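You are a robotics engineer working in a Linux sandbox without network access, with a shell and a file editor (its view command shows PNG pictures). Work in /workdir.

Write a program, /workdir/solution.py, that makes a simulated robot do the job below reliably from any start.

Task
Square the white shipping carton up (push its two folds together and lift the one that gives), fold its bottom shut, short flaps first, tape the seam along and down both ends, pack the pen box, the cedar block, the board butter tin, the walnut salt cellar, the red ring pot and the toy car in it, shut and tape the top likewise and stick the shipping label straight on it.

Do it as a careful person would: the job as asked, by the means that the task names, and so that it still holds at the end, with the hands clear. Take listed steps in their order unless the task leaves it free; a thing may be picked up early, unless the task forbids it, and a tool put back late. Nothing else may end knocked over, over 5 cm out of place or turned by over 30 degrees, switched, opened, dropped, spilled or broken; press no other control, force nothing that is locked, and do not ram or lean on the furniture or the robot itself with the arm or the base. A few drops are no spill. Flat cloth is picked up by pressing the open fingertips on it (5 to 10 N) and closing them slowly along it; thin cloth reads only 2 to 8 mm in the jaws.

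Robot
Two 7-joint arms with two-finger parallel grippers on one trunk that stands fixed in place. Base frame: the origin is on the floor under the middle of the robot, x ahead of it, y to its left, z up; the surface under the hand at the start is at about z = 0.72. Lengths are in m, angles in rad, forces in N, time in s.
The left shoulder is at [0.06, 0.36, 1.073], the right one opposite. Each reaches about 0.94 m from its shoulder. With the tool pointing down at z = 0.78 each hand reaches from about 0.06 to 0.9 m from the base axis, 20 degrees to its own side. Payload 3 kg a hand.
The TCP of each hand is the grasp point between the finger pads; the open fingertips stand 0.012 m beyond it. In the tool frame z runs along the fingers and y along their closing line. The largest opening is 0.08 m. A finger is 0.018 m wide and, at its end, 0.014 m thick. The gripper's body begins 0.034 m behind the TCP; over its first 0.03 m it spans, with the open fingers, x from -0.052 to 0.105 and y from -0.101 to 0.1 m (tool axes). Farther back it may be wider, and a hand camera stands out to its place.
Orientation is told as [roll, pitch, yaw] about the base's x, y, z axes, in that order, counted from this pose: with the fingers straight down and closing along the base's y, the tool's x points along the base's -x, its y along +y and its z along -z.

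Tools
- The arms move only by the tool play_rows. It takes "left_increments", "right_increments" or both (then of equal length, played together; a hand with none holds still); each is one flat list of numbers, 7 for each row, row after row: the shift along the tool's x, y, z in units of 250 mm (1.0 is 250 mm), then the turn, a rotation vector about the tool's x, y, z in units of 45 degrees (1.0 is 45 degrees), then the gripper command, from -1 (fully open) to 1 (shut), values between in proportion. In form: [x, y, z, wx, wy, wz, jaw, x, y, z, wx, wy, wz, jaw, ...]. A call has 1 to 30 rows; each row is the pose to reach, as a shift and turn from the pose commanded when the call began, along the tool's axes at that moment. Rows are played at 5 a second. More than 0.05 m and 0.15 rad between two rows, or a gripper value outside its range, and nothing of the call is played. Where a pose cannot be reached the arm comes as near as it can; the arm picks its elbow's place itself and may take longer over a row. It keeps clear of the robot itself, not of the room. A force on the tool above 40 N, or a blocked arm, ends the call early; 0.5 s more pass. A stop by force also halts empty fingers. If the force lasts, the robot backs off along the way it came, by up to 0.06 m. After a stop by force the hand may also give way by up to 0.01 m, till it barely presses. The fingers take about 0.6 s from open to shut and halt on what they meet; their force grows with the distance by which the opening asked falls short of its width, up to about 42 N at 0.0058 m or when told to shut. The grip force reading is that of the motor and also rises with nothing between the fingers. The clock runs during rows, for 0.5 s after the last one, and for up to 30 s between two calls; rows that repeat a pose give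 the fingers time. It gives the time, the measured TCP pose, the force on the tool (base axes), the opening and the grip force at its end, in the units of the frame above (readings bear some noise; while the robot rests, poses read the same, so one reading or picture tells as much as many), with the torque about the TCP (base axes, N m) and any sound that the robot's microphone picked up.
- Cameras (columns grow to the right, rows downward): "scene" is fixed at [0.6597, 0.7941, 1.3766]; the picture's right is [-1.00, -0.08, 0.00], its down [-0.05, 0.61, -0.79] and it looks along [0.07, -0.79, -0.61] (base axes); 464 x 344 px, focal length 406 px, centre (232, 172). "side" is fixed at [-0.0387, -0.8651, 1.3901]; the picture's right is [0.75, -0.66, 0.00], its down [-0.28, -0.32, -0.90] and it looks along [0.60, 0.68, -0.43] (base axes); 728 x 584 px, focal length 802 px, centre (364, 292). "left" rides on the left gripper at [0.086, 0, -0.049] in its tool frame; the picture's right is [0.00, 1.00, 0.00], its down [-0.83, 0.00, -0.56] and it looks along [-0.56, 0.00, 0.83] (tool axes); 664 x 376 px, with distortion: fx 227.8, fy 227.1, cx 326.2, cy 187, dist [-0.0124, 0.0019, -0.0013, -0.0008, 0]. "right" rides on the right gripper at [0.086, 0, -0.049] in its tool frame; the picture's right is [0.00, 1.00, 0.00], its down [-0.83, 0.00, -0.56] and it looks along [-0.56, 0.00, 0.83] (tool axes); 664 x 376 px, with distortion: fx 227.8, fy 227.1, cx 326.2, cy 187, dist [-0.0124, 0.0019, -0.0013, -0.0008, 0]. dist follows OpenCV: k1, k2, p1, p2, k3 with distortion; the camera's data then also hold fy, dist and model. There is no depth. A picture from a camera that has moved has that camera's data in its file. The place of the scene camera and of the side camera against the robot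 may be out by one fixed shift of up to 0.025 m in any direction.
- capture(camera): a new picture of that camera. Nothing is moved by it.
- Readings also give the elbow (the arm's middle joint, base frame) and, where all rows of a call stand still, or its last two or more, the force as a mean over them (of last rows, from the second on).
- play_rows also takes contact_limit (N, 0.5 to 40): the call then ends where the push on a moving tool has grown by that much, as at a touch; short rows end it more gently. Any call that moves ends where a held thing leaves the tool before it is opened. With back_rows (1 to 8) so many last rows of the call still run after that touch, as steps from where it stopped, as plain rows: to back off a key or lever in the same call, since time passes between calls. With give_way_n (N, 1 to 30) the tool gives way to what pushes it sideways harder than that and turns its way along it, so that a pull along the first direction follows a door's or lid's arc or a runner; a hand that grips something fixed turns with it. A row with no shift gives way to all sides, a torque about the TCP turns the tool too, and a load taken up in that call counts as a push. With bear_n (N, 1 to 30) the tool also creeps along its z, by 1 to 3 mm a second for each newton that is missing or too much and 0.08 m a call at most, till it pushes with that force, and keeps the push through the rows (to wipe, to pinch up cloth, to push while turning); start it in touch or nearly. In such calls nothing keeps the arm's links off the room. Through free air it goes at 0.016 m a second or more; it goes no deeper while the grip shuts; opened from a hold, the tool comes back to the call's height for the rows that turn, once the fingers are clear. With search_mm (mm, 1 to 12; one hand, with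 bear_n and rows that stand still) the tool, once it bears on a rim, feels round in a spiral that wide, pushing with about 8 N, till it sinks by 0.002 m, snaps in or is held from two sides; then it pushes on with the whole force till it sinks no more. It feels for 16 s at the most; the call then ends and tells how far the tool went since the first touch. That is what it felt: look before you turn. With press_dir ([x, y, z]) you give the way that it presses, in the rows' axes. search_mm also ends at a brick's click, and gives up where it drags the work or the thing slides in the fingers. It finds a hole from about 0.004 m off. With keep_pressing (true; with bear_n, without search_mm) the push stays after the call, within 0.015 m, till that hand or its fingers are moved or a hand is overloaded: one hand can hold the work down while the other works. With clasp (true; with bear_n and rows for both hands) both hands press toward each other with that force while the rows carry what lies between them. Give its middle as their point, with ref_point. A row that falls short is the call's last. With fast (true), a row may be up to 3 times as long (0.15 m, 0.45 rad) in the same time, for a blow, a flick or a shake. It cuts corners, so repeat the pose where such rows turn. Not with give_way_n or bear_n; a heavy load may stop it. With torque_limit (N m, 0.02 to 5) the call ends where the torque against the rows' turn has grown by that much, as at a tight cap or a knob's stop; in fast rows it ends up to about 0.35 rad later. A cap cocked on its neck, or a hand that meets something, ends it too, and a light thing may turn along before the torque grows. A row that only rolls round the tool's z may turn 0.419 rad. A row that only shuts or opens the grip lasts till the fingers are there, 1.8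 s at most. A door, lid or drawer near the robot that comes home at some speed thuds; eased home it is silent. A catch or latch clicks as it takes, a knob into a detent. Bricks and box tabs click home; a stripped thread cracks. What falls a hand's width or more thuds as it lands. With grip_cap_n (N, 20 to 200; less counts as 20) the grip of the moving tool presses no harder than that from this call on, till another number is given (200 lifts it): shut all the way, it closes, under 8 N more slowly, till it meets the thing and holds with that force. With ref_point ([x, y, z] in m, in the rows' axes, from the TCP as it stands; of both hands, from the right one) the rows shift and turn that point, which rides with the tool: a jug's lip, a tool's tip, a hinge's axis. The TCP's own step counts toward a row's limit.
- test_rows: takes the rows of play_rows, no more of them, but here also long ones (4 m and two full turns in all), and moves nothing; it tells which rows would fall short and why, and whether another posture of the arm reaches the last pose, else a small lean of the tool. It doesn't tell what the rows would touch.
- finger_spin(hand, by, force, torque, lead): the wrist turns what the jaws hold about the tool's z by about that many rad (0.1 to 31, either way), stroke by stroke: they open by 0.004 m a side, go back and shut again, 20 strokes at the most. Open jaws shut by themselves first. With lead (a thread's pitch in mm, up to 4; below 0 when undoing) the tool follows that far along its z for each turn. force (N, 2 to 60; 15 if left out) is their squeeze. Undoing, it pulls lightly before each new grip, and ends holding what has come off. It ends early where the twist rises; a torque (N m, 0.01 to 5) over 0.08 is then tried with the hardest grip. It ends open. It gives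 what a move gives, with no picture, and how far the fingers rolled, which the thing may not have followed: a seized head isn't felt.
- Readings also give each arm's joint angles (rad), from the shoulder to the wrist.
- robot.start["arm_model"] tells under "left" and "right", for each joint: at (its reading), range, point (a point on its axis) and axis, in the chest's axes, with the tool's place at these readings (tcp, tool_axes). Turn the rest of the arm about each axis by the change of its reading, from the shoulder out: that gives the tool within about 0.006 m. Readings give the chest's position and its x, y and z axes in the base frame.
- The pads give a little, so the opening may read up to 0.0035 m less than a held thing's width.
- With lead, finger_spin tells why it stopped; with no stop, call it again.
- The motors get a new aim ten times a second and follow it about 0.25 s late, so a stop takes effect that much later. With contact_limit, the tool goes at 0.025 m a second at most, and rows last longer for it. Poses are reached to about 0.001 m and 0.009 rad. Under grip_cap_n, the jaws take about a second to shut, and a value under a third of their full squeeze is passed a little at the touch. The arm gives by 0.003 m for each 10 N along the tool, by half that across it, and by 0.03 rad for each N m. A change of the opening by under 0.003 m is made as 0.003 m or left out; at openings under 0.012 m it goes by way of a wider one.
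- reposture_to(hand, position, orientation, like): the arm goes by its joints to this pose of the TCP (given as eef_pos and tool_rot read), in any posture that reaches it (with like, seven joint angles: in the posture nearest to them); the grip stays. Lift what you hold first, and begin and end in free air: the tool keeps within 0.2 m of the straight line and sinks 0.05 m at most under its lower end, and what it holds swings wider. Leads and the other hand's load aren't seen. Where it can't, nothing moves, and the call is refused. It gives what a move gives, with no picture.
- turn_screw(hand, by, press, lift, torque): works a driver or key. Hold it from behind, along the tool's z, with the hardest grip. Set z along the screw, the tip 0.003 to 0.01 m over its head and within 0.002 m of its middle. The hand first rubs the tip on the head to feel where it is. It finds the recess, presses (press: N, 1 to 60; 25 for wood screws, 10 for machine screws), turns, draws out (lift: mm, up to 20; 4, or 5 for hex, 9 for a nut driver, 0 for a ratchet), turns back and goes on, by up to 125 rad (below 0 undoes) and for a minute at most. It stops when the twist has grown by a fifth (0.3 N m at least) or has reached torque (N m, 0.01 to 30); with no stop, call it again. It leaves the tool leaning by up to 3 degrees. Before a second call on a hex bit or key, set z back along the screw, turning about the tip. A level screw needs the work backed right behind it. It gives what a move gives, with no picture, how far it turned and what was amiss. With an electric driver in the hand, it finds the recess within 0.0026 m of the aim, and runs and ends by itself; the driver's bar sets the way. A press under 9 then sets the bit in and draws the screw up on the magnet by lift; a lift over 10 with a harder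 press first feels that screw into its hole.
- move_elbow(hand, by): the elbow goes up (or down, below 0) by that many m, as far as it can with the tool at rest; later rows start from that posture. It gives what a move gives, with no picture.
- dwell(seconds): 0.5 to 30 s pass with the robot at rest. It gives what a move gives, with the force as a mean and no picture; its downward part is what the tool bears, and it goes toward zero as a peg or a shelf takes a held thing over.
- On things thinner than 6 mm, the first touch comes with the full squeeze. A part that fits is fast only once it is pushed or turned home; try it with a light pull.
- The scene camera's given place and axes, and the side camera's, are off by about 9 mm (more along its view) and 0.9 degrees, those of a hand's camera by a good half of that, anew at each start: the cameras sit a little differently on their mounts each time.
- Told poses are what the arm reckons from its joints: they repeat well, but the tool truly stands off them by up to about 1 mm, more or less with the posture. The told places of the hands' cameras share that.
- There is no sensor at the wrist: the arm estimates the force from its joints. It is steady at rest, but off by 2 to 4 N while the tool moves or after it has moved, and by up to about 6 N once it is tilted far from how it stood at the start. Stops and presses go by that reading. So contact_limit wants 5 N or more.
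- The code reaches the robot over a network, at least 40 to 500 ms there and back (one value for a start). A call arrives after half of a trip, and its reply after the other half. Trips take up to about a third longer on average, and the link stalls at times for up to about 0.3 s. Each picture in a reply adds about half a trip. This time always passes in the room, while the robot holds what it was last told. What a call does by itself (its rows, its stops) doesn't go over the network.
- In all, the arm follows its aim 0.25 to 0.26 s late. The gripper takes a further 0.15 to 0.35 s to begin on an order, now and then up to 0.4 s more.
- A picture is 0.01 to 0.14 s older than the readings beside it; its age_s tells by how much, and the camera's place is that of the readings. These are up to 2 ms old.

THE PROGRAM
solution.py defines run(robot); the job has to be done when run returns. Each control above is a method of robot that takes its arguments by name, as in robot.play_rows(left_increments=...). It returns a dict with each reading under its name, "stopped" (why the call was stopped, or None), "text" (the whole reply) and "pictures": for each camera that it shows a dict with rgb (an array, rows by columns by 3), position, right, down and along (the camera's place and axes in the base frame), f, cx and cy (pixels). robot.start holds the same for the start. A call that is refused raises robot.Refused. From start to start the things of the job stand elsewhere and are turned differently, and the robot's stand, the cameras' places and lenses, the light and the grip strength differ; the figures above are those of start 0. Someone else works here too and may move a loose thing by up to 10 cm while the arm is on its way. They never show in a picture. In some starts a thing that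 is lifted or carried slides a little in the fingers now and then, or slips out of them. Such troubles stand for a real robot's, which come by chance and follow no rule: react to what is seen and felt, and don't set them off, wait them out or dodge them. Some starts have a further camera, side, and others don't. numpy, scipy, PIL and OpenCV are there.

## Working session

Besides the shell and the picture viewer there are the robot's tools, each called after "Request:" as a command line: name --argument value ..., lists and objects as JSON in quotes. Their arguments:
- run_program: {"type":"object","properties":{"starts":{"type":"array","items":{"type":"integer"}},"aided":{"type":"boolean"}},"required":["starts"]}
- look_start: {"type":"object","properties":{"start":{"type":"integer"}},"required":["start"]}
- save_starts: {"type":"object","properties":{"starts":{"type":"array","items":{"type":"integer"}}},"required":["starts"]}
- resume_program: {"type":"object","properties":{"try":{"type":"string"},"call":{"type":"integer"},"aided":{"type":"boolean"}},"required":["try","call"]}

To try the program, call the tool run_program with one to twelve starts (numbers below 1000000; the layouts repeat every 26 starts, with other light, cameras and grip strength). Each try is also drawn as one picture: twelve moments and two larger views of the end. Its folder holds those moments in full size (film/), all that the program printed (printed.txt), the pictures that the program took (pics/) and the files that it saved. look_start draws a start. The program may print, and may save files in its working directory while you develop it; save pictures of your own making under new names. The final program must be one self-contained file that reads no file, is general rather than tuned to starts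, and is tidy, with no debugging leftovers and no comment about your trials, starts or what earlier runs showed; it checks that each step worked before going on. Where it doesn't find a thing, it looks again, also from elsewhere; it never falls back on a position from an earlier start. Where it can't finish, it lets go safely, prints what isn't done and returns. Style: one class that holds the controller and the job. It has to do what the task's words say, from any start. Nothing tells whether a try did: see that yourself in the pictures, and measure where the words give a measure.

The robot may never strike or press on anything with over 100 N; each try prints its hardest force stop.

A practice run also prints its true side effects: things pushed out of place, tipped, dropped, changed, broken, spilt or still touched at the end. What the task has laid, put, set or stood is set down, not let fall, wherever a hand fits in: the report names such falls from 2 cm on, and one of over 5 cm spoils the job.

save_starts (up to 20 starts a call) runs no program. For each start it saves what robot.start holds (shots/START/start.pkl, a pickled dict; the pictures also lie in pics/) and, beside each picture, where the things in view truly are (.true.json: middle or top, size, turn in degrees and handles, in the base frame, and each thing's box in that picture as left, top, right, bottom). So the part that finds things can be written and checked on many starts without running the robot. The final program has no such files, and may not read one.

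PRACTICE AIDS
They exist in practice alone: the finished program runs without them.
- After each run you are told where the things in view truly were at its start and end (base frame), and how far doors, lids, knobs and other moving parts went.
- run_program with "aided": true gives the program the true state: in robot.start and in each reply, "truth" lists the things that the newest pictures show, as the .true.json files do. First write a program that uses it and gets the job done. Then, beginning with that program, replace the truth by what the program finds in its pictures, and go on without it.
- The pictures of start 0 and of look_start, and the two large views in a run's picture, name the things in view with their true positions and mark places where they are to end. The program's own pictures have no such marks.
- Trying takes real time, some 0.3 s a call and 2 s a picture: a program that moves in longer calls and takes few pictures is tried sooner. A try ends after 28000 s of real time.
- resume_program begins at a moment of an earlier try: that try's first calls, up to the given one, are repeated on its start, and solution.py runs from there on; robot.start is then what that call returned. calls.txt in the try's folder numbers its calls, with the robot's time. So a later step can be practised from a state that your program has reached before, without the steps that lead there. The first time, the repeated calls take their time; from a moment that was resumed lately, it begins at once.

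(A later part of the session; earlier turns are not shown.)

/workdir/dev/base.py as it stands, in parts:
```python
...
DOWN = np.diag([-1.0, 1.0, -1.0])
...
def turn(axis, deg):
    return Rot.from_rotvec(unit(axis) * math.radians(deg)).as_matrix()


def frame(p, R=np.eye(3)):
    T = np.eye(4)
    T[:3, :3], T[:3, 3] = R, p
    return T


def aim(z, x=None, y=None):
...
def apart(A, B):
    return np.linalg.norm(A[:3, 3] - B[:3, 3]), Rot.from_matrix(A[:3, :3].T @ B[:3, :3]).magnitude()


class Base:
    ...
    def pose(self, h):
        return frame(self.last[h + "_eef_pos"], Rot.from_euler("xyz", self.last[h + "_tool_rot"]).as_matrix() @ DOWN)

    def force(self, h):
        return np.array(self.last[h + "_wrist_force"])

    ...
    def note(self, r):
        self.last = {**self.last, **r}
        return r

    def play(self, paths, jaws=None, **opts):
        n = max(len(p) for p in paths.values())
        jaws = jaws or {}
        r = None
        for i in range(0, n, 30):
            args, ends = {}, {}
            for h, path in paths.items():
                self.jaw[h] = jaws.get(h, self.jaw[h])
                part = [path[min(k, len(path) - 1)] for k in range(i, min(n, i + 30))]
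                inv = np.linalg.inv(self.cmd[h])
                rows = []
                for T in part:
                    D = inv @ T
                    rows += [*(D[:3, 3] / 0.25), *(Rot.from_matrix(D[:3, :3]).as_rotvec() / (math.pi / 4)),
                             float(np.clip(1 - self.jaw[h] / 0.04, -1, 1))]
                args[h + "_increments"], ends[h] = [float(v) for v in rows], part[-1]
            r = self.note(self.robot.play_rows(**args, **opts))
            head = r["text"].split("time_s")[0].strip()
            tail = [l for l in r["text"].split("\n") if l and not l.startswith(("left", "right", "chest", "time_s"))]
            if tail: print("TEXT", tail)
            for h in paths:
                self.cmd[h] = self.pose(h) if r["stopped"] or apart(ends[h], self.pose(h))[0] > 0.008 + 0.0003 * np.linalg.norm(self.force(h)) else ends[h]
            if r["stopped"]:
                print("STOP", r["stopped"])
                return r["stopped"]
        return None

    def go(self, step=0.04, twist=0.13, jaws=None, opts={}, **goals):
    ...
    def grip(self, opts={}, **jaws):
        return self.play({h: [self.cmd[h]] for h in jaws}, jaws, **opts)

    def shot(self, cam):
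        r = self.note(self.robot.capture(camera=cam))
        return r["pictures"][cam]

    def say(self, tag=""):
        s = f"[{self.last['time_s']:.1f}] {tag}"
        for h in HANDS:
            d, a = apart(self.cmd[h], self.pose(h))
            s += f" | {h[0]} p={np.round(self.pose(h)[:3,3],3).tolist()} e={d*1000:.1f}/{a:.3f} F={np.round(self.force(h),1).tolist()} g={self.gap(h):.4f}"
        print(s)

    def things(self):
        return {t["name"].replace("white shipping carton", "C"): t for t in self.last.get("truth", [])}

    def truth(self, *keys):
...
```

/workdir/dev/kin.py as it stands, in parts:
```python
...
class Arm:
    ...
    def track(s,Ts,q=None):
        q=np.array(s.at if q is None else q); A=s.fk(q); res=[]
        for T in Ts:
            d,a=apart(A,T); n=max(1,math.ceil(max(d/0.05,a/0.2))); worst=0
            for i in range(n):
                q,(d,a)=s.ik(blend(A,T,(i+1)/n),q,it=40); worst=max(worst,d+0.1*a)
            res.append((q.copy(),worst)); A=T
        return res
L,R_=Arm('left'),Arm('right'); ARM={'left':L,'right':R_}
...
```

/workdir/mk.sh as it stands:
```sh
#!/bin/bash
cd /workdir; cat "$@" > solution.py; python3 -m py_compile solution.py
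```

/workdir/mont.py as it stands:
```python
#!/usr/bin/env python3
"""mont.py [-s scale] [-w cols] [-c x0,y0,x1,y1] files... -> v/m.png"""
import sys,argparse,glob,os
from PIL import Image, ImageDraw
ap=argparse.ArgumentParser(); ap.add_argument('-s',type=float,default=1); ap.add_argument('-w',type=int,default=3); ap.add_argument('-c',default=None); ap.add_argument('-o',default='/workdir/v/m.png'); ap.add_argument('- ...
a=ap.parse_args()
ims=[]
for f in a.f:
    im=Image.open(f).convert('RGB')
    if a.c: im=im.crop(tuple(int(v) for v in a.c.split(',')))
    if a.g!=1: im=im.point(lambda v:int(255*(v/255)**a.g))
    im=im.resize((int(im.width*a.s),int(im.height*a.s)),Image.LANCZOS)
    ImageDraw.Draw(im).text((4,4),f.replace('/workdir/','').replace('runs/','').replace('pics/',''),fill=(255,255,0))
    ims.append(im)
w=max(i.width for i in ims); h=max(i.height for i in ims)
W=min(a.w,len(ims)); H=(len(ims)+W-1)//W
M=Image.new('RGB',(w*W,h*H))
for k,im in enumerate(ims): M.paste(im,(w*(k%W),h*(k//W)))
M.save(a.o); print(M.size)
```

Request:
run_program --starts '[9]' --aided true

```text
start 9: the program ran to its end; ended at 29 s after 20 calls; force stops 2, the hardest at 41 N; side effects: none; picture: runs/007_start9/film.png
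truly, at the start (base frame, m): white shipping carton middle [0.74, -0.035, 0.722], turned -90.0 degrees; pen box middle [0.887, 0.225, 0.747], turned -89.0 degrees; white shipping carton inside top [0.695, -0.035, 0.808], turned -90.0 degrees; cedar block middle [0.72, 0.181, 0.746], turned -93.0 degrees; board butter tin middle [0.805, 0.273, 0.748], turned -90.0 degrees; walnut salt cellar middle [0.805, 0.179, 0.753], turned -90.0 degrees; red ring pot middle [0.72, 0.275, 0.752], turned -90.0 degrees; toy car middle [0.645, 0.225, 0.752], turned -86.0 degrees; shipping label middle [0.924, -0.32, 0.795], turned -90.0 degrees; white shipping carton back bottom flap middle [0.646, -0.205, 0.732], turned to 0.0 degrees (shut 90.0, open 0.0); white shipping carton right bottom flap middle [0.65, -0.24, 0.725], turned to -0.0 degrees (shut 90.0, open 0.0); white shipping carton back wall middle [0.74, -0.205, 0.732], turned to 178.0 degrees (shut 90.0, open 0.0); white shipping carton right wall middle [0.74, -0.24, 0.725], turned to 2.0 degrees (shut 90.0, open 0.0); white shipping carton front bottom flap middle [0.646, -0.035, 0.722], turned to 0.0 degrees (shut 90.0, open 0.0); order board middle [0.765, 0.225, 0.727], turned -90.0 degrees; white shipping carton left bottom flap middle [0.65, 0.0, 0.729], turned to 0.0 degrees (shut 90.0, open 0.0)
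truly, at the end (base frame, m): white shipping carton middle [0.746, -0.005, 0.722], turned -90.0 degrees; pen box middle [0.888, 0.232, 0.747], turned -89.0 degrees; white shipping carton inside top [0.701, -0.004, 0.809], turned -90.0 degrees; cedar block middle [0.721, 0.188, 0.746], turned -93.0 degrees; board butter tin middle [0.806, 0.28, 0.748], turned -90.0 degrees; walnut salt cellar middle [0.806, 0.186, 0.753], turned -90.0 degrees; red ring pot middle [0.721, 0.282, 0.752], turned -90.0 degrees; toy car middle [0.646, 0.232, 0.752], turned -86.0 degrees; shipping label middle [0.928, -0.32, 0.81], turned -90.0 degrees; white shipping carton left wall middle [0.746, 0.031, 0.729], turned to 2.0 degrees (shut 90.0, open 0.0); order board middle [0.766, 0.232, 0.727], turned -90.0 degrees; white shipping carton left bottom flap middle [0.656, 0.031, 0.729], turned to 0.0 degrees (shut 90.0, open 0.0); white shipping carton left top flap middle [0.836, 0.03, 0.728], turned to 0.4 degrees (shut 90.0, open 0.0); white shipping carton front bottom flap middle [0.652, -0.004, 0.722], turned to 0.1 degrees (shut 90.0, open 0.0); white shipping carton front top flap middle [0.839, -0.005, 0.722], turned to -0.0 degrees (shut 90.0, open 0.0); red tape gun middle [0.77, -0.45, 0.749], turned 0.0 degrees
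truly, parts that move: white shipping carton back bottom flap turns from 90 (shut) to 0 (open) degrees: 0 at the start, 0 to 0 on the way, 0 at the end; white shipping carton right bottom flap turns from 90 (shut) to 0 (open) degrees: -0 at the start, -0 to -0 on the way, -0 at the end; white shipping carton back wall turns from 90 (shut) to 0 (open) degrees: 178 at the start, 177.8 to 178 on the way, 177.8 at the end; white shipping carton right wall turns from 90 (shut) to 0 (open) degrees: 2 at the start, 2 to 2.2 on the way, 2.2 at the end; white shipping carton front bottom flap turns from 90 (shut) to 0 (open) degrees: 0 at the start, 0 to 0.1 on the way, 0.1 at the end; white shipping carton left bottom flap turns from 90 (shut) to 0 (open) degrees: 0 at the start, 0 to 0 on the way, 0 at the end; white shipping carton left wall turns from 90 (shut) to 0 (open) degrees: 2 at the start, 2 to 2.2 on the way, 2 at the end; white shipping carton left top flap turns from 90 (shut) to 0 (open) degrees: 0 at the start, 0 to 0.4 on the way, 0.4 at the end
, -0.2, -0.7] g=0.0501
   T: C [0.74, -0.033, 0.722] yaw -90.0 tilt 0; baW=178; in [0.696, -0.033, 0.808]; lbf=0; leW=2; ltf=0; riW=2; rtf=-0
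[13.1] 10 | l p=[0.74, 0.098, 0.734] e=3.7/0.004 F=[-0.8, 1.6, 2.6] g=0.0501 | r p=[0.74, -0.329, 0.754] e=1.4/0.003 F=[-1.7, -2.1, -2.0] g=0.0501
   T: C [0.74, -0.031, 0.727] yaw -90.0 tilt 3; baW=178; in [0.696, -0.027, 0.814]; lbf=0; leW=2; ltf=0; riW=2
[15.1] 20 | l p=[0.741, 0.099, 0.734] e=5.0/0.005 F=[-1.4, 6.0, 3.3] g=0.0501 | r p=[0.74, -0.325, 0.784] e=4.5/0.005 F=[-0.3, -9.8, -0.1] g=0.0501
   T: C [0.74, -0.029, 0.736] yaw -90.0 tilt 7; baW=178; in [0.696, -0.019, 0.822]; lbf=0; leW=2; ltf=0; rbf=-0; riW=2
[17.1] 35 | l p=[0.742, 0.105, 0.734] e=11.3/0.010 F=[-1.8, 14.0, 3.5] g=0.0501 | r p=[0.741, -0.311, 0.825] e=11.7/0.010 F=[-0.5, -19.8, 2.1] g=0.0501
   T: C [0.741, -0.021, 0.748] yaw -90.0 tilt 13; baW=178; in [0.697, -0.002, 0.833]; lbf=0; leW=2; ltf=0; rbf=-0; riW=2
TEXT ['stops so far: 1, the hardest at 40 N', 'stopped in row 7 (right hand): the force on the tool passed its limit at 40 N (the readings are from after the stop); the commanded pose is now the measured one']
STOP stopped in row 7 (right hand): the force on the tool passed its limit at 40 N (the readings are from after the stop); the commanded pose is now the measured one
[19.4] 50 | l p=[0.743, 0.115, 0.734] e=21.0/0.023 F=[-2.4, -0.6, 2.1] g=0.0501 | r p=[0.742, -0.293, 0.862] e=0.0/0.000 F=[-1.6, -3.2, -1.8] g=0.0501
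   T: C [0.743, -0.01, 0.758] yaw -90.0 tilt 18; baW=178; in [0.698, 0.017, 0.841]; lbf=0; leW=2; ltf=0; rbf=-0; riW=2
TEXT ['stops so far: 2, the hardest at 41 N', 'stopped in row 7 (right hand): the force on the tool passed its limit at 41 N (the readings are from after the stop); the commanded pose is now the measured one']
STOP stopped in row 7 (right hand): the force on the tool passed its limit at 41 N (the readings are from after the stop); the commanded pose is now the measured one
[21.3] 60 | l p=[0.746, 0.128, 0.734] e=34.7/0.036 F=[-2.2, -0.2, 1.3] g=0.0501 | r p=[0.744, -0.274, 0.875] e=0.0/0.000 F=[-0.5, -3.5, -0.7] g=0.0501
   T: C [0.745, 0.005, 0.762] yaw -90.0 tilt 20; baW=178; in [0.701, 0.035, 0.844]; lbf=0; leW=2; ltf=0; rbf=-0; riW=2
TEXT ['stops so far: 2, the hardest at 41 N']
   T: C [0.746, -0.005, 0.722] yaw -90.0 tilt 0; fbf=0; ftf=-0; in [0.701, -0.004, 0.809]; lbf=0; leW=2; ltf=0
   T: C [0.746, -0.005, 0.722] yaw -90.0 tilt 0; fbf=0; ftf=-0; in [0.701, -0.004, 0.809]; lbf=0; leW=2; ltf=0
```

```bash
cd /workdir/runs/007_start9; head -c 1200 printed.txt; cd pics; ls *.png | tr '\n' ' '; ../../../mont.py -s 1.6 -w 2 -c 150,220,728,520 $(ls 0*_side.png | tail -n +2 | head -4)
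```

```text
[6.5]  | l p=[0.74, 0.104, 0.745] e=0.6/0.006 F=[-1.0, -2.7, 2.1] g=0.0501 | r p=[0.74, -0.345, 0.746] e=0.7/0.005 F=[-1.4, 1.3, -0.8] g=0.0501
[7.6]  | l p=[0.74, 0.104, 0.735] e=1.0/0.005 F=[-0.4, -2.2, 3.0] g=0.0501 | r p=[0.74, -0.345, 0.734] e=0.5/0.005 F=[-0.7, 0.6, -0.3] g=0.0501
[9.0]  | l p=[0.74, 0.094, 0.734] e=0.6/0.006 F=[-0.3, 0.1, 2.9] g=0.0501 | r p=[0.741, -0.345, 0.735] e=0.6/0.005 F=[-0.9, 0.9, -0.5] g=0.0501
TEXT ["stopped in row 7 (right hand): the force on the tool changed by as much as was asked; the commanded pose now lies on the row's line, as far along as the tool got"]
STOP stopped in row 7 (right hand): the force on the tool changed by as much as was asked; the commanded pose now lies on the row's line, as far along as the tool got
[11.0]  | l p=[0.74, 0.096, 0.734] e=2.1/0.005 F=[-0.9, -0.4, 3.1] g=0.0501 | r p=[0.74, -0.332, 0.735] e=0.0/0.000 F=[-0.4, -0.2, -0.7] g=0.0501
   T: C [0.74, -0.033, 0.722] yaw -90.0 tilt 0; baW=178; in [0.696, -0.033, 0.808]; lbf=0; leW=2; ltf=0; riW=2; rtf=-0
[13.1] 10 | l p=[0.74, 0.098, 0.734] e=3.7/0.004 F=[-0.8, 1.6, 2.6] g=0.0501 | r p=[0.74, -0.329, 0.754] e=1.4/0.003 F=[-1.7, -2.1, -2.0] g=0.0501
   T: C [0.74, -0.000_left.png 000_right.png 000_scene.png 000_side.png 007_side.png 010_side.png 012_side.png 014_side.png 017_side.png 019_side.png 021_side.png 024_side.png (1848, 960)
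```

View /workdir/v/m.png

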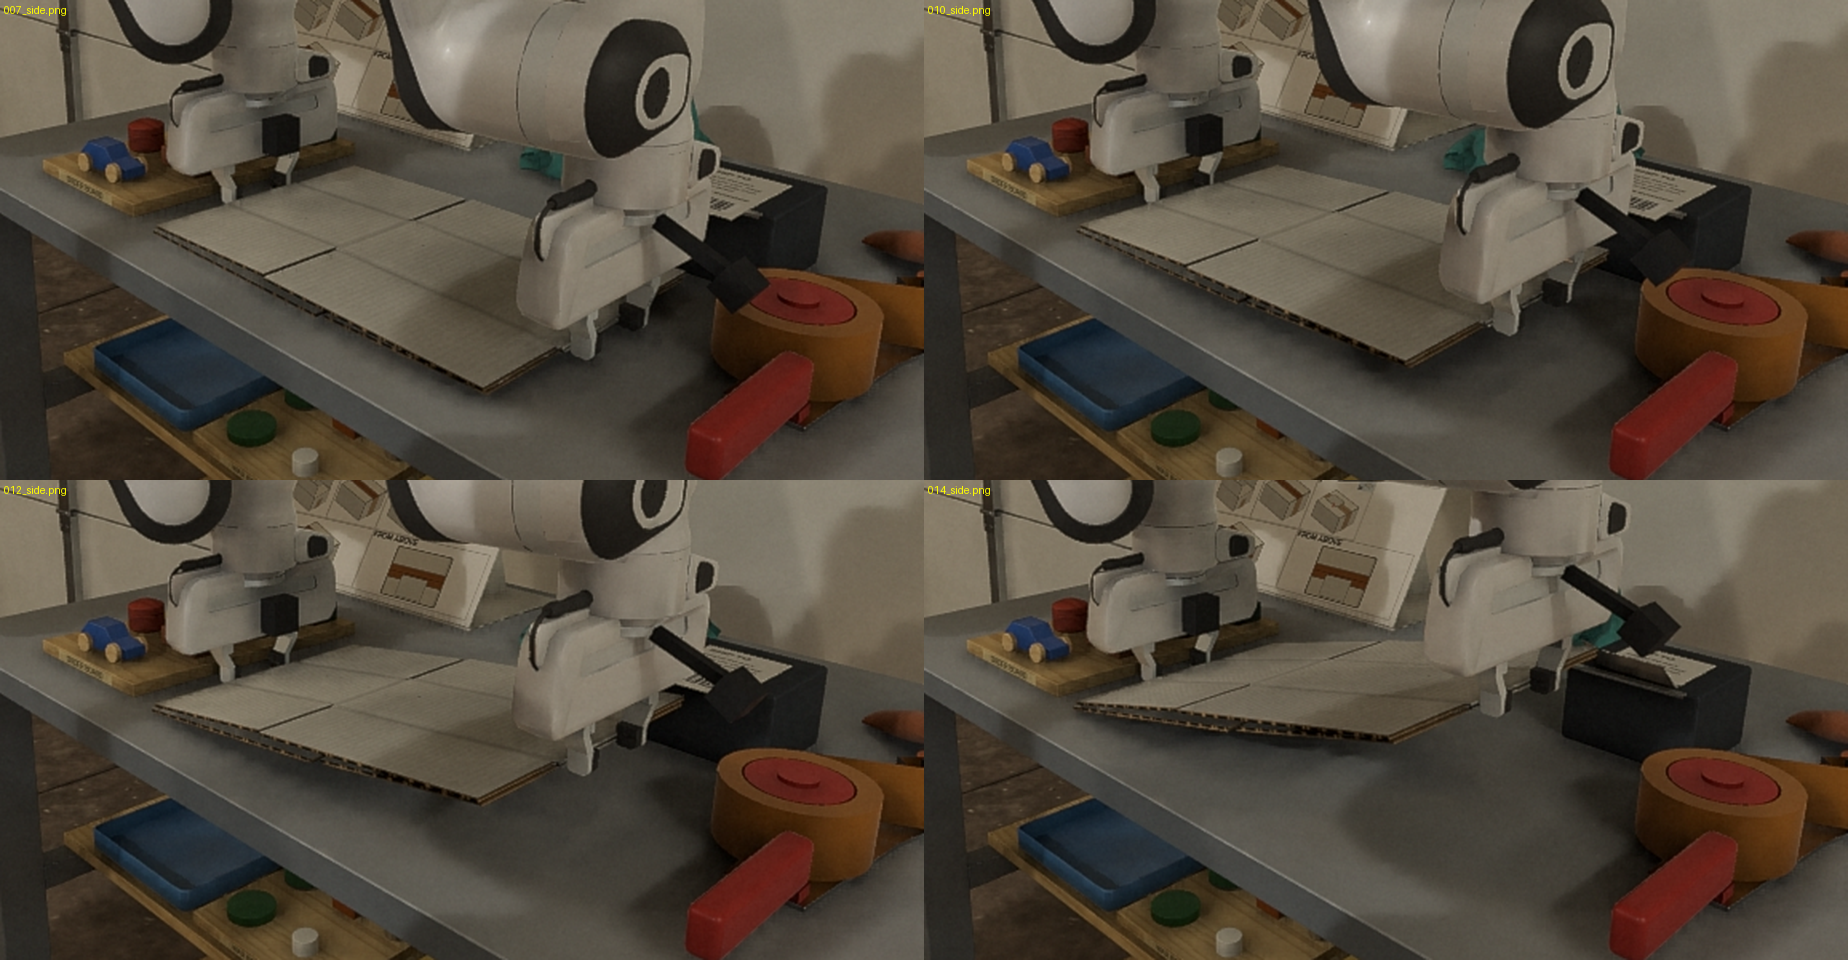

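```bash
cd /workdir; python3 - <<'E'
s=open('dev/base.py').read()
s=s.replace('''if l and not l.startswith(("left", "right", "chest", "time_s"))]''','''if l and not l.startswith(("left", "right", "chest", "time_s", "stops so far", "stopped"))]''')
s=s.replace('''print("STOP", r["stopped"])''','''print("STOP", r["stopped"][:90])''')
open('dev/base.py','w').write(s)
E
cat > dev/e1.py <<'E'
def run(robot):
    b = Base(robot)
    RL=turn(Z,-90)@DOWN; RR=turn(Z,90)@DOWN
    b.go(left=frame([0.74,0.105,0.85],RL), right=frame([0.74,-0.345,0.85],RR), jaws=dict(left=0.05,right=0.05))
    b.go(left=frame([0.74,0.105,0.745],RL), right=frame([0.74,-0.345,0.745],RR), step=0.02)
    b.go(left=frame([0.74,0.105,0.7335],RL), right=frame([0.74,-0.345,0.7335],RR), step=0.005)
    b.go(left=frame([0.74,0.094,0.7335],RL), right=frame([0.74,-0.334,0.7335],RR), step=0.003); b.say()
    b.go(left=frame([0.74,0.092,0.7335],RL), right=frame([0.74,-0.332,0.7335],RR), step=0.003); b.say()
    b.go(left=frame([0.68,0.092,0.7335],RL), right=frame([0.68,-0.332,0.7335],RR), step=0.01); b.say()
    for k in range(1,8):
        if b.go(left=frame([0.68,0.092-0.0015*k,0.7335],RL), right=frame([0.68,-0.332+0.0015*k,0.7335],RR), step=0.001): break
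        b.say(); b.shot('side'); print([ (t['now']) for n,t in b.things().items() if 'wall' in n], b.things()['C']['centre'], b.things()['C']['tilt'])
    b.shot('right'); b.shot('left')
E
./mk.sh dev/base.py dev/e1.py
```

```text
(no output)
```

Request:
run_program --starts '[9]' --aided true

```text
start 9: the program ran to its end; ended at 19 s after 22 calls; force stops 0; side effects: wj carton is still touched; wj carton right is still touched; wj carton back is still touched; wj carton left is still touched; picture: runs/008_start9/film.png
truly, at the start (base frame, m): white shipping carton middle [0.74, -0.035, 0.722], turned -90.0 degrees; pen box middle [0.887, 0.225, 0.747], turned -89.0 degrees; white shipping carton inside top [0.695, -0.035, 0.808], turned -90.0 degrees; cedar block middle [0.72, 0.181, 0.746], turned -93.0 degrees; board butter tin middle [0.805, 0.273, 0.748], turned -90.0 degrees; walnut salt cellar middle [0.805, 0.179, 0.753], turned -90.0 degrees; red ring pot middle [0.72, 0.275, 0.752], turned -90.0 degrees; toy car middle [0.645, 0.225, 0.752], turned -86.0 degrees; shipping label middle [0.924, -0.32, 0.795], turned -90.0 degrees; white shipping carton back bottom flap middle [0.646, -0.205, 0.732], turned to 0.0 degrees (shut 90.0, open 0.0); white shipping carton right bottom flap middle [0.65, -0.24, 0.725], turned to -0.0 degrees (shut 90.0, open 0.0); white shipping carton back wall middle [0.74, -0.205, 0.732], turned to 178.0 degrees (shut 90.0, open 0.0); white shipping carton right wall middle [0.74, -0.24, 0.725], turned to 2.0 degrees (shut 90.0, open 0.0); white shipping carton front bottom flap middle [0.646, -0.035, 0.722], turned to 0.0 degrees (shut 90.0, open 0.0); order board middle [0.765, 0.225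, 0.727], turned -90.0 degrees; white shipping carton left bottom flap middle [0.65, 0.0, 0.729], turned to 0.0 degrees (shut 90.0, open 0.0)
truly, at the end (base frame, m): white shipping carton middle [0.682, -0.035, 0.722], turned -90.0 degrees; pen box middle [0.887, 0.225, 0.747], turned -89.0 degrees; white shipping carton inside top [0.638, -0.035, 0.809], turned -90.0 degrees; cedar block middle [0.72, 0.181, 0.746], turned -93.0 degrees; board butter tin middle [0.805, 0.273, 0.748], turned -90.0 degrees; walnut salt cellar middle [0.805, 0.179, 0.753], turned -90.0 degrees; red ring pot middle [0.72, 0.275, 0.752], turned -90.0 degrees; toy car middle [0.645, 0.225, 0.752], turned -86.0 degrees; shipping label middle [0.924, -0.32, 0.795], turned -90.0 degrees; white shipping carton left wall middle [0.682, 0.0, 0.729], turned to 2.0 degrees (shut 90.0, open 0.0); white shipping carton right wall middle [0.682, -0.24, 0.725], turned to 2.0 degrees (shut 90.0, open 0.0); white shipping carton back wall middle [0.682, -0.205, 0.732], turned to 178.0 degrees (shut 90.0, open 0.0); white shipping carton right bottom flap middle [0.592, -0.24, 0.725], turned to -0.0 degrees (shut 90.0, open 0.0); white shipping carton left bottom flap middle [0.593, 0.0, 0.729], turned to 0.0 degrees (shut 90.0, open 0.0); white shipping carton left top flap middle [0.772, 0.0, 0.729], turned to 0.0 degrees (shut 90.0, open 0.0); white shipping carton right top flap middle [0.772, -0.24, 0.725], turned to -0.0 degrees (shut 90.0, open 0.0)
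truly, parts that move: white shipping carton back bottom flap turns from 90 (shut) to 0 (open) degrees: 0 at the start, 0 to 0 on the way, 0 at the end; white shipping carton right bottom flap turns from 90 (shut) to 0 (open) degrees: -0 at the start, -0 to -0 on the way, -0 at the end; white shipping carton back wall turns from 90 (shut) to 0 (open) degrees: 178 at the start, 178 to 178 on the way, 178 at the end; white shipping carton right wall turns from 90 (shut) to 0 (open) degrees: 2 at the start, 2 to 2 on the way, 2 at the end; white shipping carton front bottom flap turns from 90 (shut) to 0 (open) degrees: 0 at the start, 0 to 0 on the way, 0 at the end; white shipping carton left bottom flap turns from 90 (shut) to 0 (open) degrees: 0 at the start, 0 to 0 on the way, 0 at the end; white shipping carton left wall turns from 90 (shut) to 0 (open) degrees: 2 at the start, 2 to 2 on the way, 2 at the end; white shipping carton left top flap turns from 90 (shut) to 0 (open) degrees: 0 at the start, 0 to 0 on the way, 0 at the end
[9.0]  | l p=[0.74, 0.094, 0.733] e=0.6/0.006 F=[-0.8, 0.0, 2.8] g=0.0501 | r p=[0.74, -0.334, 0.734] e=0.4/0.005 F=[-1.7, -0.2, -1.6] g=0.0501
[9.8]  | l p=[0.74, 0.094, 0.733] e=1.5/0.003 F=[-0.6, 2.8, 2.9] g=0.0501 | r p=[0.74, -0.334, 0.734] e=1.8/0.005 F=[-1.2, -2.2, -1.0] g=0.0501
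[11.5]  | l p=[0.681, 0.094, 0.733] e=1.9/0.005 F=[-0.9, 0.9, 2.5] g=0.0501 | r p=[0.681, -0.334, 0.734] e=2.1/0.003 F=[-0.9, -3.9, -0.6] g=0.0501
[12.5]  | l p=[0.681, 0.094, 0.733] e=3.3/0.004 F=[-2.7, 3.2, 3.3] g=0.0501 | r p=[0.68, -0.334, 0.734] e=3.3/0.004 F=[-1.0, -7.2, 1.1] g=0.0501
[2.0, 2.0, 178.0] [0.682, -0.035, 0.722] 0
[13.6]  | l p=[0.681, 0.094, 0.733] e=4.9/0.007 F=[-2.0, 6.3, 2.9] g=0.0501 | r p=[0.68, -0.334, 0.734] e=4.6/0.006 F=[-1.1, -9.2, 0.4] g=0.0501
[2.0, 2.0, 178.0] [0.682, -0.035, 0.722] 0
[14.6]  | l p=[0.681, 0.094, 0.733] e=6.3/0.007 F=[-2.6, 8.5, 3.2] g=0.0501 | r p=[0.68, -0.334, 0.734] e=6.1/0.006 F=[-0.3, -11.2, 1.2] g=0.0501
[2.0, 2.0, 178.0] [0.682, -0.035, 0.722] 0
[15.7]  | l p=[0.682, 0.094, 0.733] e=7.9/0.009 F=[-2.2, 11.1, 2.7] g=0.0501 | r p=[0.68, -0.333, 0.734] e=7.2/0.008 F=[0.1, -14.8, -1.0] g=0.0501
[2.0, 2.0, 178.0] [0.682, -0.035, 0.722] 0
[16.8]  | l p=[0.682, 0.094, 0.733] e=9.7/0.011 F=[-2.6, 13.8, 3.0] g=0.0501 | r p=[0.68, -0.333, 0.734] e=8.7/0.008 F=[-0.1, -17.3, -0.1] g=0.0501
[2.0, 2.0, 178.0] [0.682, -0.035, 0.722] 0
[17.8]  | l p=[0.682, 0.094, 0.733] e=10.9/0.012 F=[-2.8, 17.1, 3.0] g=0.0501 | r p=[0.68, -0.333, 0.734] e=10.3/0.010 F=[-0.4, -20.0, 0.7] g=0.0501
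[2.0, 2.0, 178.0] [0.682, -0.035, 0.722] 0
[18.9]  | l p=[0.682, 0.094, 0.733] e=12.3/0.014 F=[-2.8, 18.5, 3.1] g=0.0501 | r p=[0.68, -0.333, 0.734] e=11.9/0.012 F=[-0.1, -24.3, 1.7] g=0.0501
[2.0, 2.0, 178.0] [0.682, -0.035, 0.722] 0
```

```bash
cd /workdir; cat > dev/e1.py <<'E'
def run(robot):
    b = Base(robot)
    RL=turn(Z,-90)@DOWN; RR=turn(Z,90)@DOWN
    b.cmd=dict(left=frame([0.68,0.092-0.0015*7,0.7335],RL), right=frame([0.68,-0.332+0.0015*7,0.7335],RR)); b.jaw=dict(left=0.05,right=0.05)
    def st():
        b.say(); b.shot('side'); print([ (t['now']) for n,t in b.things().items() if 'wall' in n], b.things()['C']['centre'], b.things()['C']['tilt'])
    for k in [9,11,12]:
        if b.go(left=frame([0.68,0.092-0.0015*k,0.7335],RL), right=frame([0.68,-0.332+0.0015*k,0.7335],RR), step=0.001): break
        st()
    for dz in [0.003,0.006,0.012,0.02]:
        if b.go(right=frame([0.68,-0.332+0.0015*k,0.7335+dz],RR), step=0.002): break
        st()
    st()
E
./mk.sh dev/base.py dev/e1.py
```

```text
(no output)
```

Request:
resume_program --try "008_start9" --call 22 --aided true

```text
start 9: the program ran to its end; ended at 32 s after 14 calls; force stops 1, the hardest at 42 N; side effects: wj carton is still touched; wj carton right is still touched; wj carton left is still touched; picture: runs/009_start9/film.png
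truly, at the start (base frame, m): white shipping carton middle [0.74, -0.035, 0.722], turned -90.0 degrees; pen box middle [0.887, 0.225, 0.747], turned -89.0 degrees; white shipping carton inside top [0.695, -0.035, 0.808], turned -90.0 degrees; cedar block middle [0.72, 0.181, 0.746], turned -93.0 degrees; board butter tin middle [0.805, 0.273, 0.748], turned -90.0 degrees; walnut salt cellar middle [0.805, 0.179, 0.753], turned -90.0 degrees; red ring pot middle [0.72, 0.275, 0.752], turned -90.0 degrees; toy car middle [0.645, 0.225, 0.752], turned -86.0 degrees; shipping label middle [0.924, -0.32, 0.795], turned -90.0 degrees; white shipping carton back bottom flap middle [0.646, -0.205, 0.732], turned to 0.0 degrees (shut 90.0, open 0.0); white shipping carton right bottom flap middle [0.65, -0.24, 0.725], turned to -0.0 degrees (shut 90.0, open 0.0); white shipping carton back wall middle [0.74, -0.205, 0.732], turned to 178.0 degrees (shut 90.0, open 0.0); white shipping carton right wall middle [0.74, -0.24, 0.725], turned to 2.0 degrees (shut 90.0, open 0.0); white shipping carton front bottom flap middle [0.646, -0.035, 0.722], turned to 0.0 degrees (shut 90.0, open 0.0); order board middle [0.765, 0.225, 0.727], turned -90.0 degrees; white shipping carton left bottom flap middle [0.65, 0.0, 0.729], turned to 0.0 degrees (shut 90.0, open 0.0)
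truly, at the end (base frame, m): white shipping carton middle [0.683, -0.027, 0.722], turned -90.0 degrees; pen box middle [0.887, 0.225, 0.747], turned -89.0 degrees; white shipping carton inside top [0.639, -0.027, 0.808], turned -90.0 degrees; cedar block middle [0.72, 0.181, 0.746], turned -93.0 degrees; board butter tin middle [0.805, 0.273, 0.748], turned -90.0 degrees; walnut salt cellar middle [0.805, 0.179, 0.753], turned -90.0 degrees; red ring pot middle [0.72, 0.275, 0.752], turned -90.0 degrees; toy car middle [0.645, 0.225, 0.752], turned -86.0 degrees; shipping label middle [0.924, -0.32, 0.795], turned -90.0 degrees; white shipping carton left wall middle [0.684, 0.009, 0.738], turned to 8.4 degrees (shut 90.0, open 0.0); white shipping carton right wall middle [0.683, -0.232, 0.734], turned to 8.4 degrees (shut 90.0, open 0.0); white shipping carton left top flap middle [0.773, 0.008, 0.738], turned to 0.0 degrees (shut 90.0, open 0.0); white shipping carton back wall middle [0.683, -0.195, 0.75], turned to 171.7 degrees (shut 90.0, open 0.0); white shipping carton right bottom flap middle [0.593, -0.231, 0.734], turned to -0.0 degrees (shut 90.0, open 0.0); white shipping carton left bottom flap middle [0.594, 0.009, 0.738], turned to 0.0 degrees (shut 90.0, open 0.0); white shipping carton right top flap middle [0.772, -0.232, 0.734], turned to -0.0 degrees (shut 90.0, open 0.0)
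truly, parts that move: white shipping carton back bottom flap turns from 90 (shut) to 0 (open) degrees: 0 at the start, 0 to 0 on the way, 0 at the end; white shipping carton right bottom flap turns from 90 (shut) to 0 (open) degrees: -0 at the start, -0 to -0 on the way, -0 at the end; white shipping carton back wall turns from 90 (shut) to 0 (open) degrees: 178 at the start, 171.7 to 178 on the way, 171.7 at the end; white shipping carton right wall turns from 90 (shut) to 0 (open) degrees: 2 at the start, 2 to 8.4 on the way, 8.4 at the end; white shipping carton front bottom flap turns from 90 (shut) to 0 (open) degrees: 0 at the start, 0 to 0 on the way, 0 at the end; white shipping carton left bottom flap turns from 90 (shut) to 0 (open) degrees: 0 at the start, 0 to 0 on the way, 0 at the end; white shipping carton left wall turns from 90 (shut) to 0 (open) degrees: 2 at the start, 2 to 8.4 on the way, 8.4 at the end; white shipping carton left top flap turns from 90 (shut) to 0 (open) degrees: 0 at the start, 0 to 0 on the way, 0 at the end
[20.5]  | l p=[0.684, 0.093, 0.733] e=15.3/0.017 F=[-3.3, 25.4, 4.2] g=0.0501 | r p=[0.681, -0.333, 0.734] e=14.8/0.013 F=[0.4, -30.0, 1.6] g=0.0501
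[2.0, 2.0, 178.0] [0.683, -0.035, 0.722] 0
[22.0]  | l p=[0.684, 0.093, 0.733] e=0.0/0.000 F=[-3.0, 30.2, 4.8] g=0.0501 | r p=[0.681, -0.333, 0.734] e=17.8/0.015 F=[0.2, -33.7, 1.7] g=0.0501
[2.0, 2.0, 178.0] [0.683, -0.035, 0.722] 0
STOP stopped in row 10 (left hand): the force on the tool passed its limit at 42 N (the reading
[27.4]  | l p=[0.685, 0.102, 0.733] e=10.9/0.008 F=[-2.4, 18.3, 5.3] g=0.0501 | r p=[0.68, -0.326, 0.736] e=11.6/0.007 F=[-0.6, -23.2, -1.9] g=0.0501
[2.6, 2.6, 177.4] [0.683, -0.027, 0.722] 0
[28.5]  | l p=[0.685, 0.102, 0.733] e=11.0/0.008 F=[-2.5, 18.2, 5.0] g=0.0501 | r p=[0.68, -0.325, 0.739] e=11.2/0.007 F=[1.1, -21.1, -1.6] g=0.0501
[3.6, 3.6, 176.4] [0.683, -0.027, 0.722] 0
[29.9]  | l p=[0.685, 0.102, 0.733] e=11.0/0.008 F=[-2.4, 18.3, 5.5] g=0.0501 | r p=[0.68, -0.325, 0.744] e=10.9/0.007 F=[-0.5, -20.7, -0.6] g=0.0501
[5.3, 5.3, 174.7] [0.683, -0.027, 0.722] 0
[31.6]  | l p=[0.685, 0.102, 0.733] e=10.9/0.008 F=[-2.5, 18.2, 5.7] g=0.0501 | r p=[0.68, -0.324, 0.753] e=9.9/0.008 F=[0.9, -18.3, 0.4] g=0.0501
[8.4, 8.4, 171.7] [0.683, -0.027, 0.722] 0
[31.6]  | l p=[0.685, 0.102, 0.733] e=10.9/0.008 F=[-2.5, 18.2, 5.7] g=0.0501 | r p=[0.68, -0.324, 0.753] e=9.9/0.008 F=[0.9, -18.3, 0.4] g=0.0501
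[8.4, 8.4, 171.7] [0.683, -0.027, 0.722] 0
```

```bash
cd /workdir; tail -18 runs/009_start9/calls.txt | tr '\n' ';'; python3 - <<'E'
s=open('dev/base.py').read()
s=s.replace('''if r["stopped"] or apart(ends[h], self.pose(h))[0] > 0.008 + 0.0003 * np.linalg.norm(self.force(h)) else''','''if r["stopped"] else''')
open('dev/base.py','w').write(s)
E
cat > dev/e1.py <<'E'
def run(robot):
    b = Base(robot)
    RL=turn(Z,-90)@DOWN; RR=turn(Z,90)@DOWN
    b.cmd=dict(left=frame([0.684,0.091,0.7335],RL), right=frame([0.68,-0.332+0.0015*12,0.7535],RR)); b.jaw=dict(left=0.05,right=0.05)
    def st(t=''):
        b.say(t); b.shot('side'); b.truth()
    def P(a): 
        t=math.radians(a); return frame([0.68,-0.332+0.17*(1-math.cos(t))+0.004*math.exp(-(a-8)/10),0.7335+0.17*(math.sin(t)-0.035)],RR)
    a0=8
    for a in [20,35,50,60]:
        b.play(dict(right=[P(t) for t in np.linspace(a0,a,8)[1:]])); a0=a; st(a)
    T=b.cmd['right'].copy(); T[1,3]-=0.09
    b.go(right=T); st('free')
    b.note(robot.dwell(seconds=5)); st()
E
./mk.sh dev/base.py dev/e1.py
```

```text
19 18.9 s play_rows;20 18.9 s capture;21 19.0 s capture;22 19.1 s capture;23 20.5 s play_rows;24 20.6 s capture;25 22.0 s play_rows;26 22.0 s capture;27 24.5 s play_rows;28 27.4 s play_rows;29 27.5 s capture;30 28.5 s play_rows;31 28.5 s capture;32 29.9 s play_rows;33 30.0 s capture;34 31.6 s play_rows;35 31.6 s capture;36 31.7 s capture;
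```

Request:
resume_program --try "009_start9" --call 36 --aided true

```text
start 9: the program ran to its end; ended at 47 s after 12 calls; force stops 1, the hardest at 42 N; side effects: none; picture: runs/010_start9/film.png
truly, at the start (base frame, m): white shipping carton middle [0.74, -0.035, 0.722], turned -90.0 degrees; pen box middle [0.887, 0.225, 0.747], turned -89.0 degrees; white shipping carton inside top [0.695, -0.035, 0.808], turned -90.0 degrees; cedar block middle [0.72, 0.181, 0.746], turned -93.0 degrees; board butter tin middle [0.805, 0.273, 0.748], turned -90.0 degrees; walnut salt cellar middle [0.805, 0.179, 0.753], turned -90.0 degrees; red ring pot middle [0.72, 0.275, 0.752], turned -90.0 degrees; toy car middle [0.645, 0.225, 0.752], turned -86.0 degrees; shipping label middle [0.924, -0.32, 0.795], turned -90.0 degrees; white shipping carton back bottom flap middle [0.646, -0.205, 0.732], turned to 0.0 degrees (shut 90.0, open 0.0); white shipping carton right bottom flap middle [0.65, -0.24, 0.725], turned to -0.0 degrees (shut 90.0, open 0.0); white shipping carton back wall middle [0.74, -0.205, 0.732], turned to 178.0 degrees (shut 90.0, open 0.0); white shipping carton right wall middle [0.74, -0.24, 0.725], turned to 2.0 degrees (shut 90.0, open 0.0); white shipping carton front bottom flap middle [0.646, -0.035, 0.722], turned to 0.0 degrees (shut 90.0, open 0.0); order board middle [0.765, 0.225, 0.727], turned -90.0 degrees; white shipping carton left bottom flap middle [0.65, 0.0, 0.729], turned to 0.0 degrees (shut 90.0, open 0.0)
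truly, at the end (base frame, m): white shipping carton middle [0.683, -0.041, 0.722], turned -90.0 degrees; pen box middle [0.887, 0.225, 0.747], turned -89.0 degrees; white shipping carton inside top [0.638, -0.041, 0.808], turned -90.0 degrees; cedar block middle [0.72, 0.181, 0.746], turned -93.0 degrees; board butter tin middle [0.805, 0.273, 0.748], turned -90.0 degrees; walnut salt cellar middle [0.805, 0.179, 0.753], turned -90.0 degrees; red ring pot middle [0.72, 0.275, 0.752], turned -90.0 degrees; toy car middle [0.645, 0.225, 0.752], turned -86.0 degrees; shipping label middle [0.924, -0.32, 0.795], turned -90.0 degrees; white shipping carton left wall middle [0.683, -0.004, 0.74], turned to 9.6 degrees (shut 90.0, open 0.0); white shipping carton left bottom flap middle [0.593, -0.004, 0.74], turned to -0.0 degrees (shut 90.0, open 0.0); white shipping carton left top flap middle [0.773, -0.005, 0.74], turned to -0.0 degrees (shut 90.0, open 0.0); order board middle [0.765, 0.225, 0.727], turned -90.0 degrees; white shipping carton front bottom flap middle [0.589, -0.04, 0.722], turned to 0.0 degrees (shut 90.0, open 0.0); white shipping carton front top flap middle [0.777, -0.041, 0.722], turned to 0.0 degrees (shut 90.0, open 0.0); white shipping carton right wall middle [0.682, -0.245, 0.736], turned to 9.6 degrees (shut 90.0, open 0.0)
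truly, parts that move: white shipping carton back bottom flap turns from 90 (shut) to 0 (open) degrees: 0 at the start, 0 to 0 on the way, 0 at the end; white shipping carton right bottom flap turns from 90 (shut) to 0 (open) degrees: -0 at the start, -0 to -0 on the way, -0 at the end; white shipping carton back wall turns from 90 (shut) to 0 (open) degrees: 178 at the start, 120.4 to 178 on the way, 120.4 at the end; white shipping carton right wall turns from 90 (shut) to 0 (open) degrees: 2 at the start, 2 to 59.6 on the way, 9.6 at the end; white shipping carton front bottom flap turns from 90 (shut) to 0 (open) degrees: 0 at the start, 0 to 0 on the way, 0 at the end; white shipping carton left bottom flap turns from 90 (shut) to 0 (open) degrees: 0 at the start, 0 to 0 on the way, -0 at the end; white shipping carton left wall turns from 90 (shut) to 0 (open) degrees: 2 at the start, 2 to 59.6 on the way, 9.6 at the end; white shipping carton left top flap turns from 90 (shut) to 0 (open) degrees: 0 at the start, 0 to 0 on the way, -0 at the end
[33.7] 20 | l p=[0.684, 0.095, 0.732] e=4.4/0.026 F=[-2.7, 9.7, 3.4] g=0.0501 | r p=[0.68, -0.325, 0.786] e=4.5/0.006 F=[0.5, -8.2, -1.4] g=0.0501
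   T: C [0.683, -0.034, 0.724] yaw -90.0 tilt 1; baW=163; in [0.638, -0.032, 0.811]; lbf=0; leW=17; ltf=0; rbf=-0; riW=17; rtf=-0
[35.7] 35 | l p=[0.684, 0.094, 0.733] e=3.6/0.024 F=[-3.2, 8.8, 4.0] g=0.0501 | r p=[0.68, -0.305, 0.827] e=4.4/0.006 F=[0.2, -8.2, 1.3] g=0.0501
   T: C [0.683, -0.035, 0.722] yaw -90.0 tilt 0; baW=145; lbf=0; leW=35; ltf=0; rbf=-0; riW=35; rtf=-0
[37.8] 50 | l p=[0.684, 0.095, 0.733] e=4.0/0.009 F=[-4.0, 9.3, 3.4] g=0.0501 | r p=[0.681, -0.276, 0.86] e=5.3/0.006 F=[-1.6, -11.1, 1.0] g=0.0501
   T: C [0.683, -0.036, 0.722] yaw -90.0 tilt 0; baW=130; lbf=0; leW=50; ltf=0; rbf=-0; riW=50; rtf=-0
[39.8] 60 | l p=[0.686, 0.099, 0.738] e=9.5/0.022 F=[-7.3, 18.4, 12.6] g=0.0501 | r p=[0.681, -0.254, 0.877] e=7.7/0.009 F=[-1.0, -17.0, 3.6] g=0.0501
   T: C [0.684, -0.037, 0.722] yaw -90.0 tilt 0; baW=120; in [0.64, -0.037, 0.808]; lbf=0; leW=60; ltf=0; rbf=-0; riW=60; rtf=-0
[41.1] free | l p=[0.683, 0.091, 0.733] e=1.3/0.021 F=[-1.5, -0.2, 3.8] g=0.0501 | r p=[0.68, -0.336, 0.875] e=0.8/0.008 F=[-1.6, 0.1, -2.1] g=0.0501
   T: C [0.683, -0.041, 0.722] yaw -90.0 tilt 0; fbf=0; ftf=0; in [0.638, -0.041, 0.808]; lbf=-0; leW=10; ltf=-0; riW=10
[46.7]  | l p=[0.683, 0.09, 0.733] e=1.5/0.021 F=[-1.8, -0.4, 3.7] g=0.0501 | r p=[0.68, -0.337, 0.874] e=0.4/0.007 F=[-0.7, 0.0, -0.8] g=0.0501
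   T: C [0.683, -0.041, 0.722] yaw -90.0 tilt 0; fbf=0; ftf=0; in [0.638, -0.041, 0.808]; lbf=-0; leW=10; ltf=-0; riW=10
```

```bash
cd /workdir; cat >> dev/base.py <<'E'


ROLLER = np.array([-0.1745, -0.0335, 0.0])


def gun_pose(c, psi, beta):
    """tool pose with the roller's centre at c"""
    z = np.array([math.cos(math.radians(psi)), math.sin(math.radians(psi)), 0])
    t = np.cross(Z, z)
    R = aim(z, x=t * math.cos(math.radians(beta)) + Z * math.sin(math.radians(beta)))
    return frame(np.array(c) - R @ ROLLER, R)
E
cd dev; python3 - <<'E'
from kin import *
np.set_printoptions(precision=2,suppress=True,linewidth=150)
for psi in [30,45,60,75,90]:
  for c0 in [(0.68,-0.05),(0.68,0.05),(0.68,-0.15)]:
    z=np.array([math.cos(math.radians(psi)), math.sin(math.radians(psi)), 0]); t=np.cross(Z,z)
    out=[]
    for top in (0.83,0.915):
        c=np.array([*c0,top])
        Ts=[frame([0.737,-0.467,0.95],DOWN),gun_pose(c+Z*0.1,psi,45),gun_pose(c-t*0.135-Z*0.05,psi,105),gun_pose(c-t*0.135+Z*0.012,psi,100),gun_pose(c-t*0.12+Z*0.012,psi,50),gun_pose(c+t*0.12+Z*0.012,psi,30),gun_pose(c+t*0.135,psi,-25),gun_pose(c+t*0.135-Z*0.05,psi,-25),gun_pose(c+t*0.135-Z*0.05,psi,30)]
        r=R_.track(Ts)
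        out.append(([round(w*1000) for q,w in r], round(min(min((q-R_.lo).min(),(R_.hi-q).min()) for q,w in r),2)))
    print(psi,c0,out)
E
```

```text
30 (0.68, -0.05) [([0, 79, 60, 0, 10, 27, 12, 0, 2], np.float64(0.03)), ([0, 62, 47, 0, 20, 110, 53, 1, 40], np.float64(0.03))]
30 (0.68, 0.05) [([0, 106, 92, 0, 25, 49, 39, 55, 36], np.float64(0.03)), ([0, 56, 37, 0, 51, 116, 72, 35, 61], np.float64(0.03))]
30 (0.68, -0.15) [([0, 42, 22, 0, 0, 16, 4, 0, 1], np.float64(0.03)), ([0, 29, 13, 0, 0, 95, 37, 1, 23], np.float64(0.03))]
45 (0.68, -0.05) [([0, 0, 0, 0, 0, 13, 3, 0, 0], np.float64(0.03)), ([0, 0, 0, 0, 0, 58, 32, 0, 21], np.float64(0.03))]
45 (0.68, 0.05) [([0, 30, 13, 0, 0, 17, 7, 0, 3], np.float64(0.03)), ([0, 20, 7, 0, 0, 62, 44, 1, 30], np.float64(0.03))]
45 (0.68, -0.15) [([0, 0, 0, 0, 0, 2, 0, 0, 0], np.float64(0.03)), ([0, 0, 0, 0, 0, 43, 47, 0, 10], np.float64(0.03))]
60 (0.68, -0.05) [([0, 0, 0, 0, 0, 0, 0, 0, 0], np.float64(0.19)), ([0, 0, 0, 0, 0, 0, 0, 0, 0], np.float64(0.08))]
60 (0.68, 0.05) [([0, 0, 0, 0, 0, 0, 0, 0, 0], np.float64(0.04)), ([0, 0, 0, 0, 0, 17, 15, 0, 4], np.float64(0.03))]
60 (0.68, -0.15) [([0, 0, 0, 0, 0, 0, 0, 0, 0], np.float64(0.34)), ([0, 0, 0, 0, 0, 0, 0, 0, 0], np.float64(0.26))]
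75 (0.68, -0.05) [([0, 0, 0, 0, 0, 0, 0, 0, 0], np.float64(0.46)), ([0, 0, 0, 0, 0, 0, 0, 0, 0], np.float64(0.4))]
75 (0.68, 0.05) [([0, 0, 3, 152, 294, 543, 731, 720, 655], np.float64(0.03)), ([0, 0, 0, 0, 0, 0, 0, 0, 0], np.float64(0.39))]
75 (0.68, -0.15) [([0, 0, 0, 0, 0, 0, 0, 0, 0], np.float64(0.31)), ([0, 0, 0, 0, 0, 0, 0, 0, 0], np.float64(0.24))]
90 (0.68, -0.05) [([0, 0, 43, 32, 0, 0, 0, 0, 0], np.float64(0.17)), ([0, 0, 35, 27, 674, 854, 321, 140, 342], np.float64(0.03))]
90 (0.68, 0.05) [([0, 0, 61, 49, 11, 0, 0, 0, 0], np.float64(0.12)), ([0, 0, 50, 43, 1022, 0, 0, 0, 0], np.float64(0.15))]
90 (0.68, -0.15) [([0, 0, 36, 25, 632, 1315, 1439, 1403, 1258], np.float64(0.03)), ([0, 0, 27, 20, 659, 1281, 1403, 1416, 1293], np.float64(0.03))]
```

```bash
cd /workdir; cat > dev/e1.py <<'E'
def run(robot):
    b = Base(robot)
    def st(t='',cams=('side','scene')):
        b.say(t); print('    tq',b.last['right_wrist_torque'])
        for c in cams: b.shot(c)
        g=b.things().get('red tape gun'); print('   ',g and (g['centre'],g['yaw'],g['tilt'],g['handles']), [n for n in b.things() if 'tape' in n])
    RL=turn(Z,-90)@DOWN
    b.go(right=frame([0.737,-0.467,0.86],DOWN), left=frame([0.70,0.03,0.85],RL))
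    b.go(right=frame([0.737,-0.467,0.749],DOWN), left=frame([0.70,0.03,0.75],RL), step=0.02)
    b.go(left=frame([0.70,0.03,0.7385],RL), step=0.003); b.say()
    b.grip(right=0)
    b.go(right=frame([0.737,-0.467,0.80],DOWN), step=0.01)
    b.go(right=frame([0.70,-0.42,0.98],DOWN), step=0.025)
    psi=70; t=np.array([-math.sin(math.radians(psi)),math.cos(math.radians(psi)),0])
    c=np.array([0.81,-0.22,0.734+0.012])
    b.go(right=gun_pose(c+Z*0.12,psi,45), step=0.025, twist=0.08)
    b.go(right=gun_pose(c+Z*0.015,psi,45), step=0.02); st('above')
    for k in range(4):
        b.go(right=gun_pose(c-Z*0.004*k,psi,45), step=0.002); st('down%d'%k,('side',))
E
./mk.sh dev/base.py dev/e1.py
```

```text
(no output)
```

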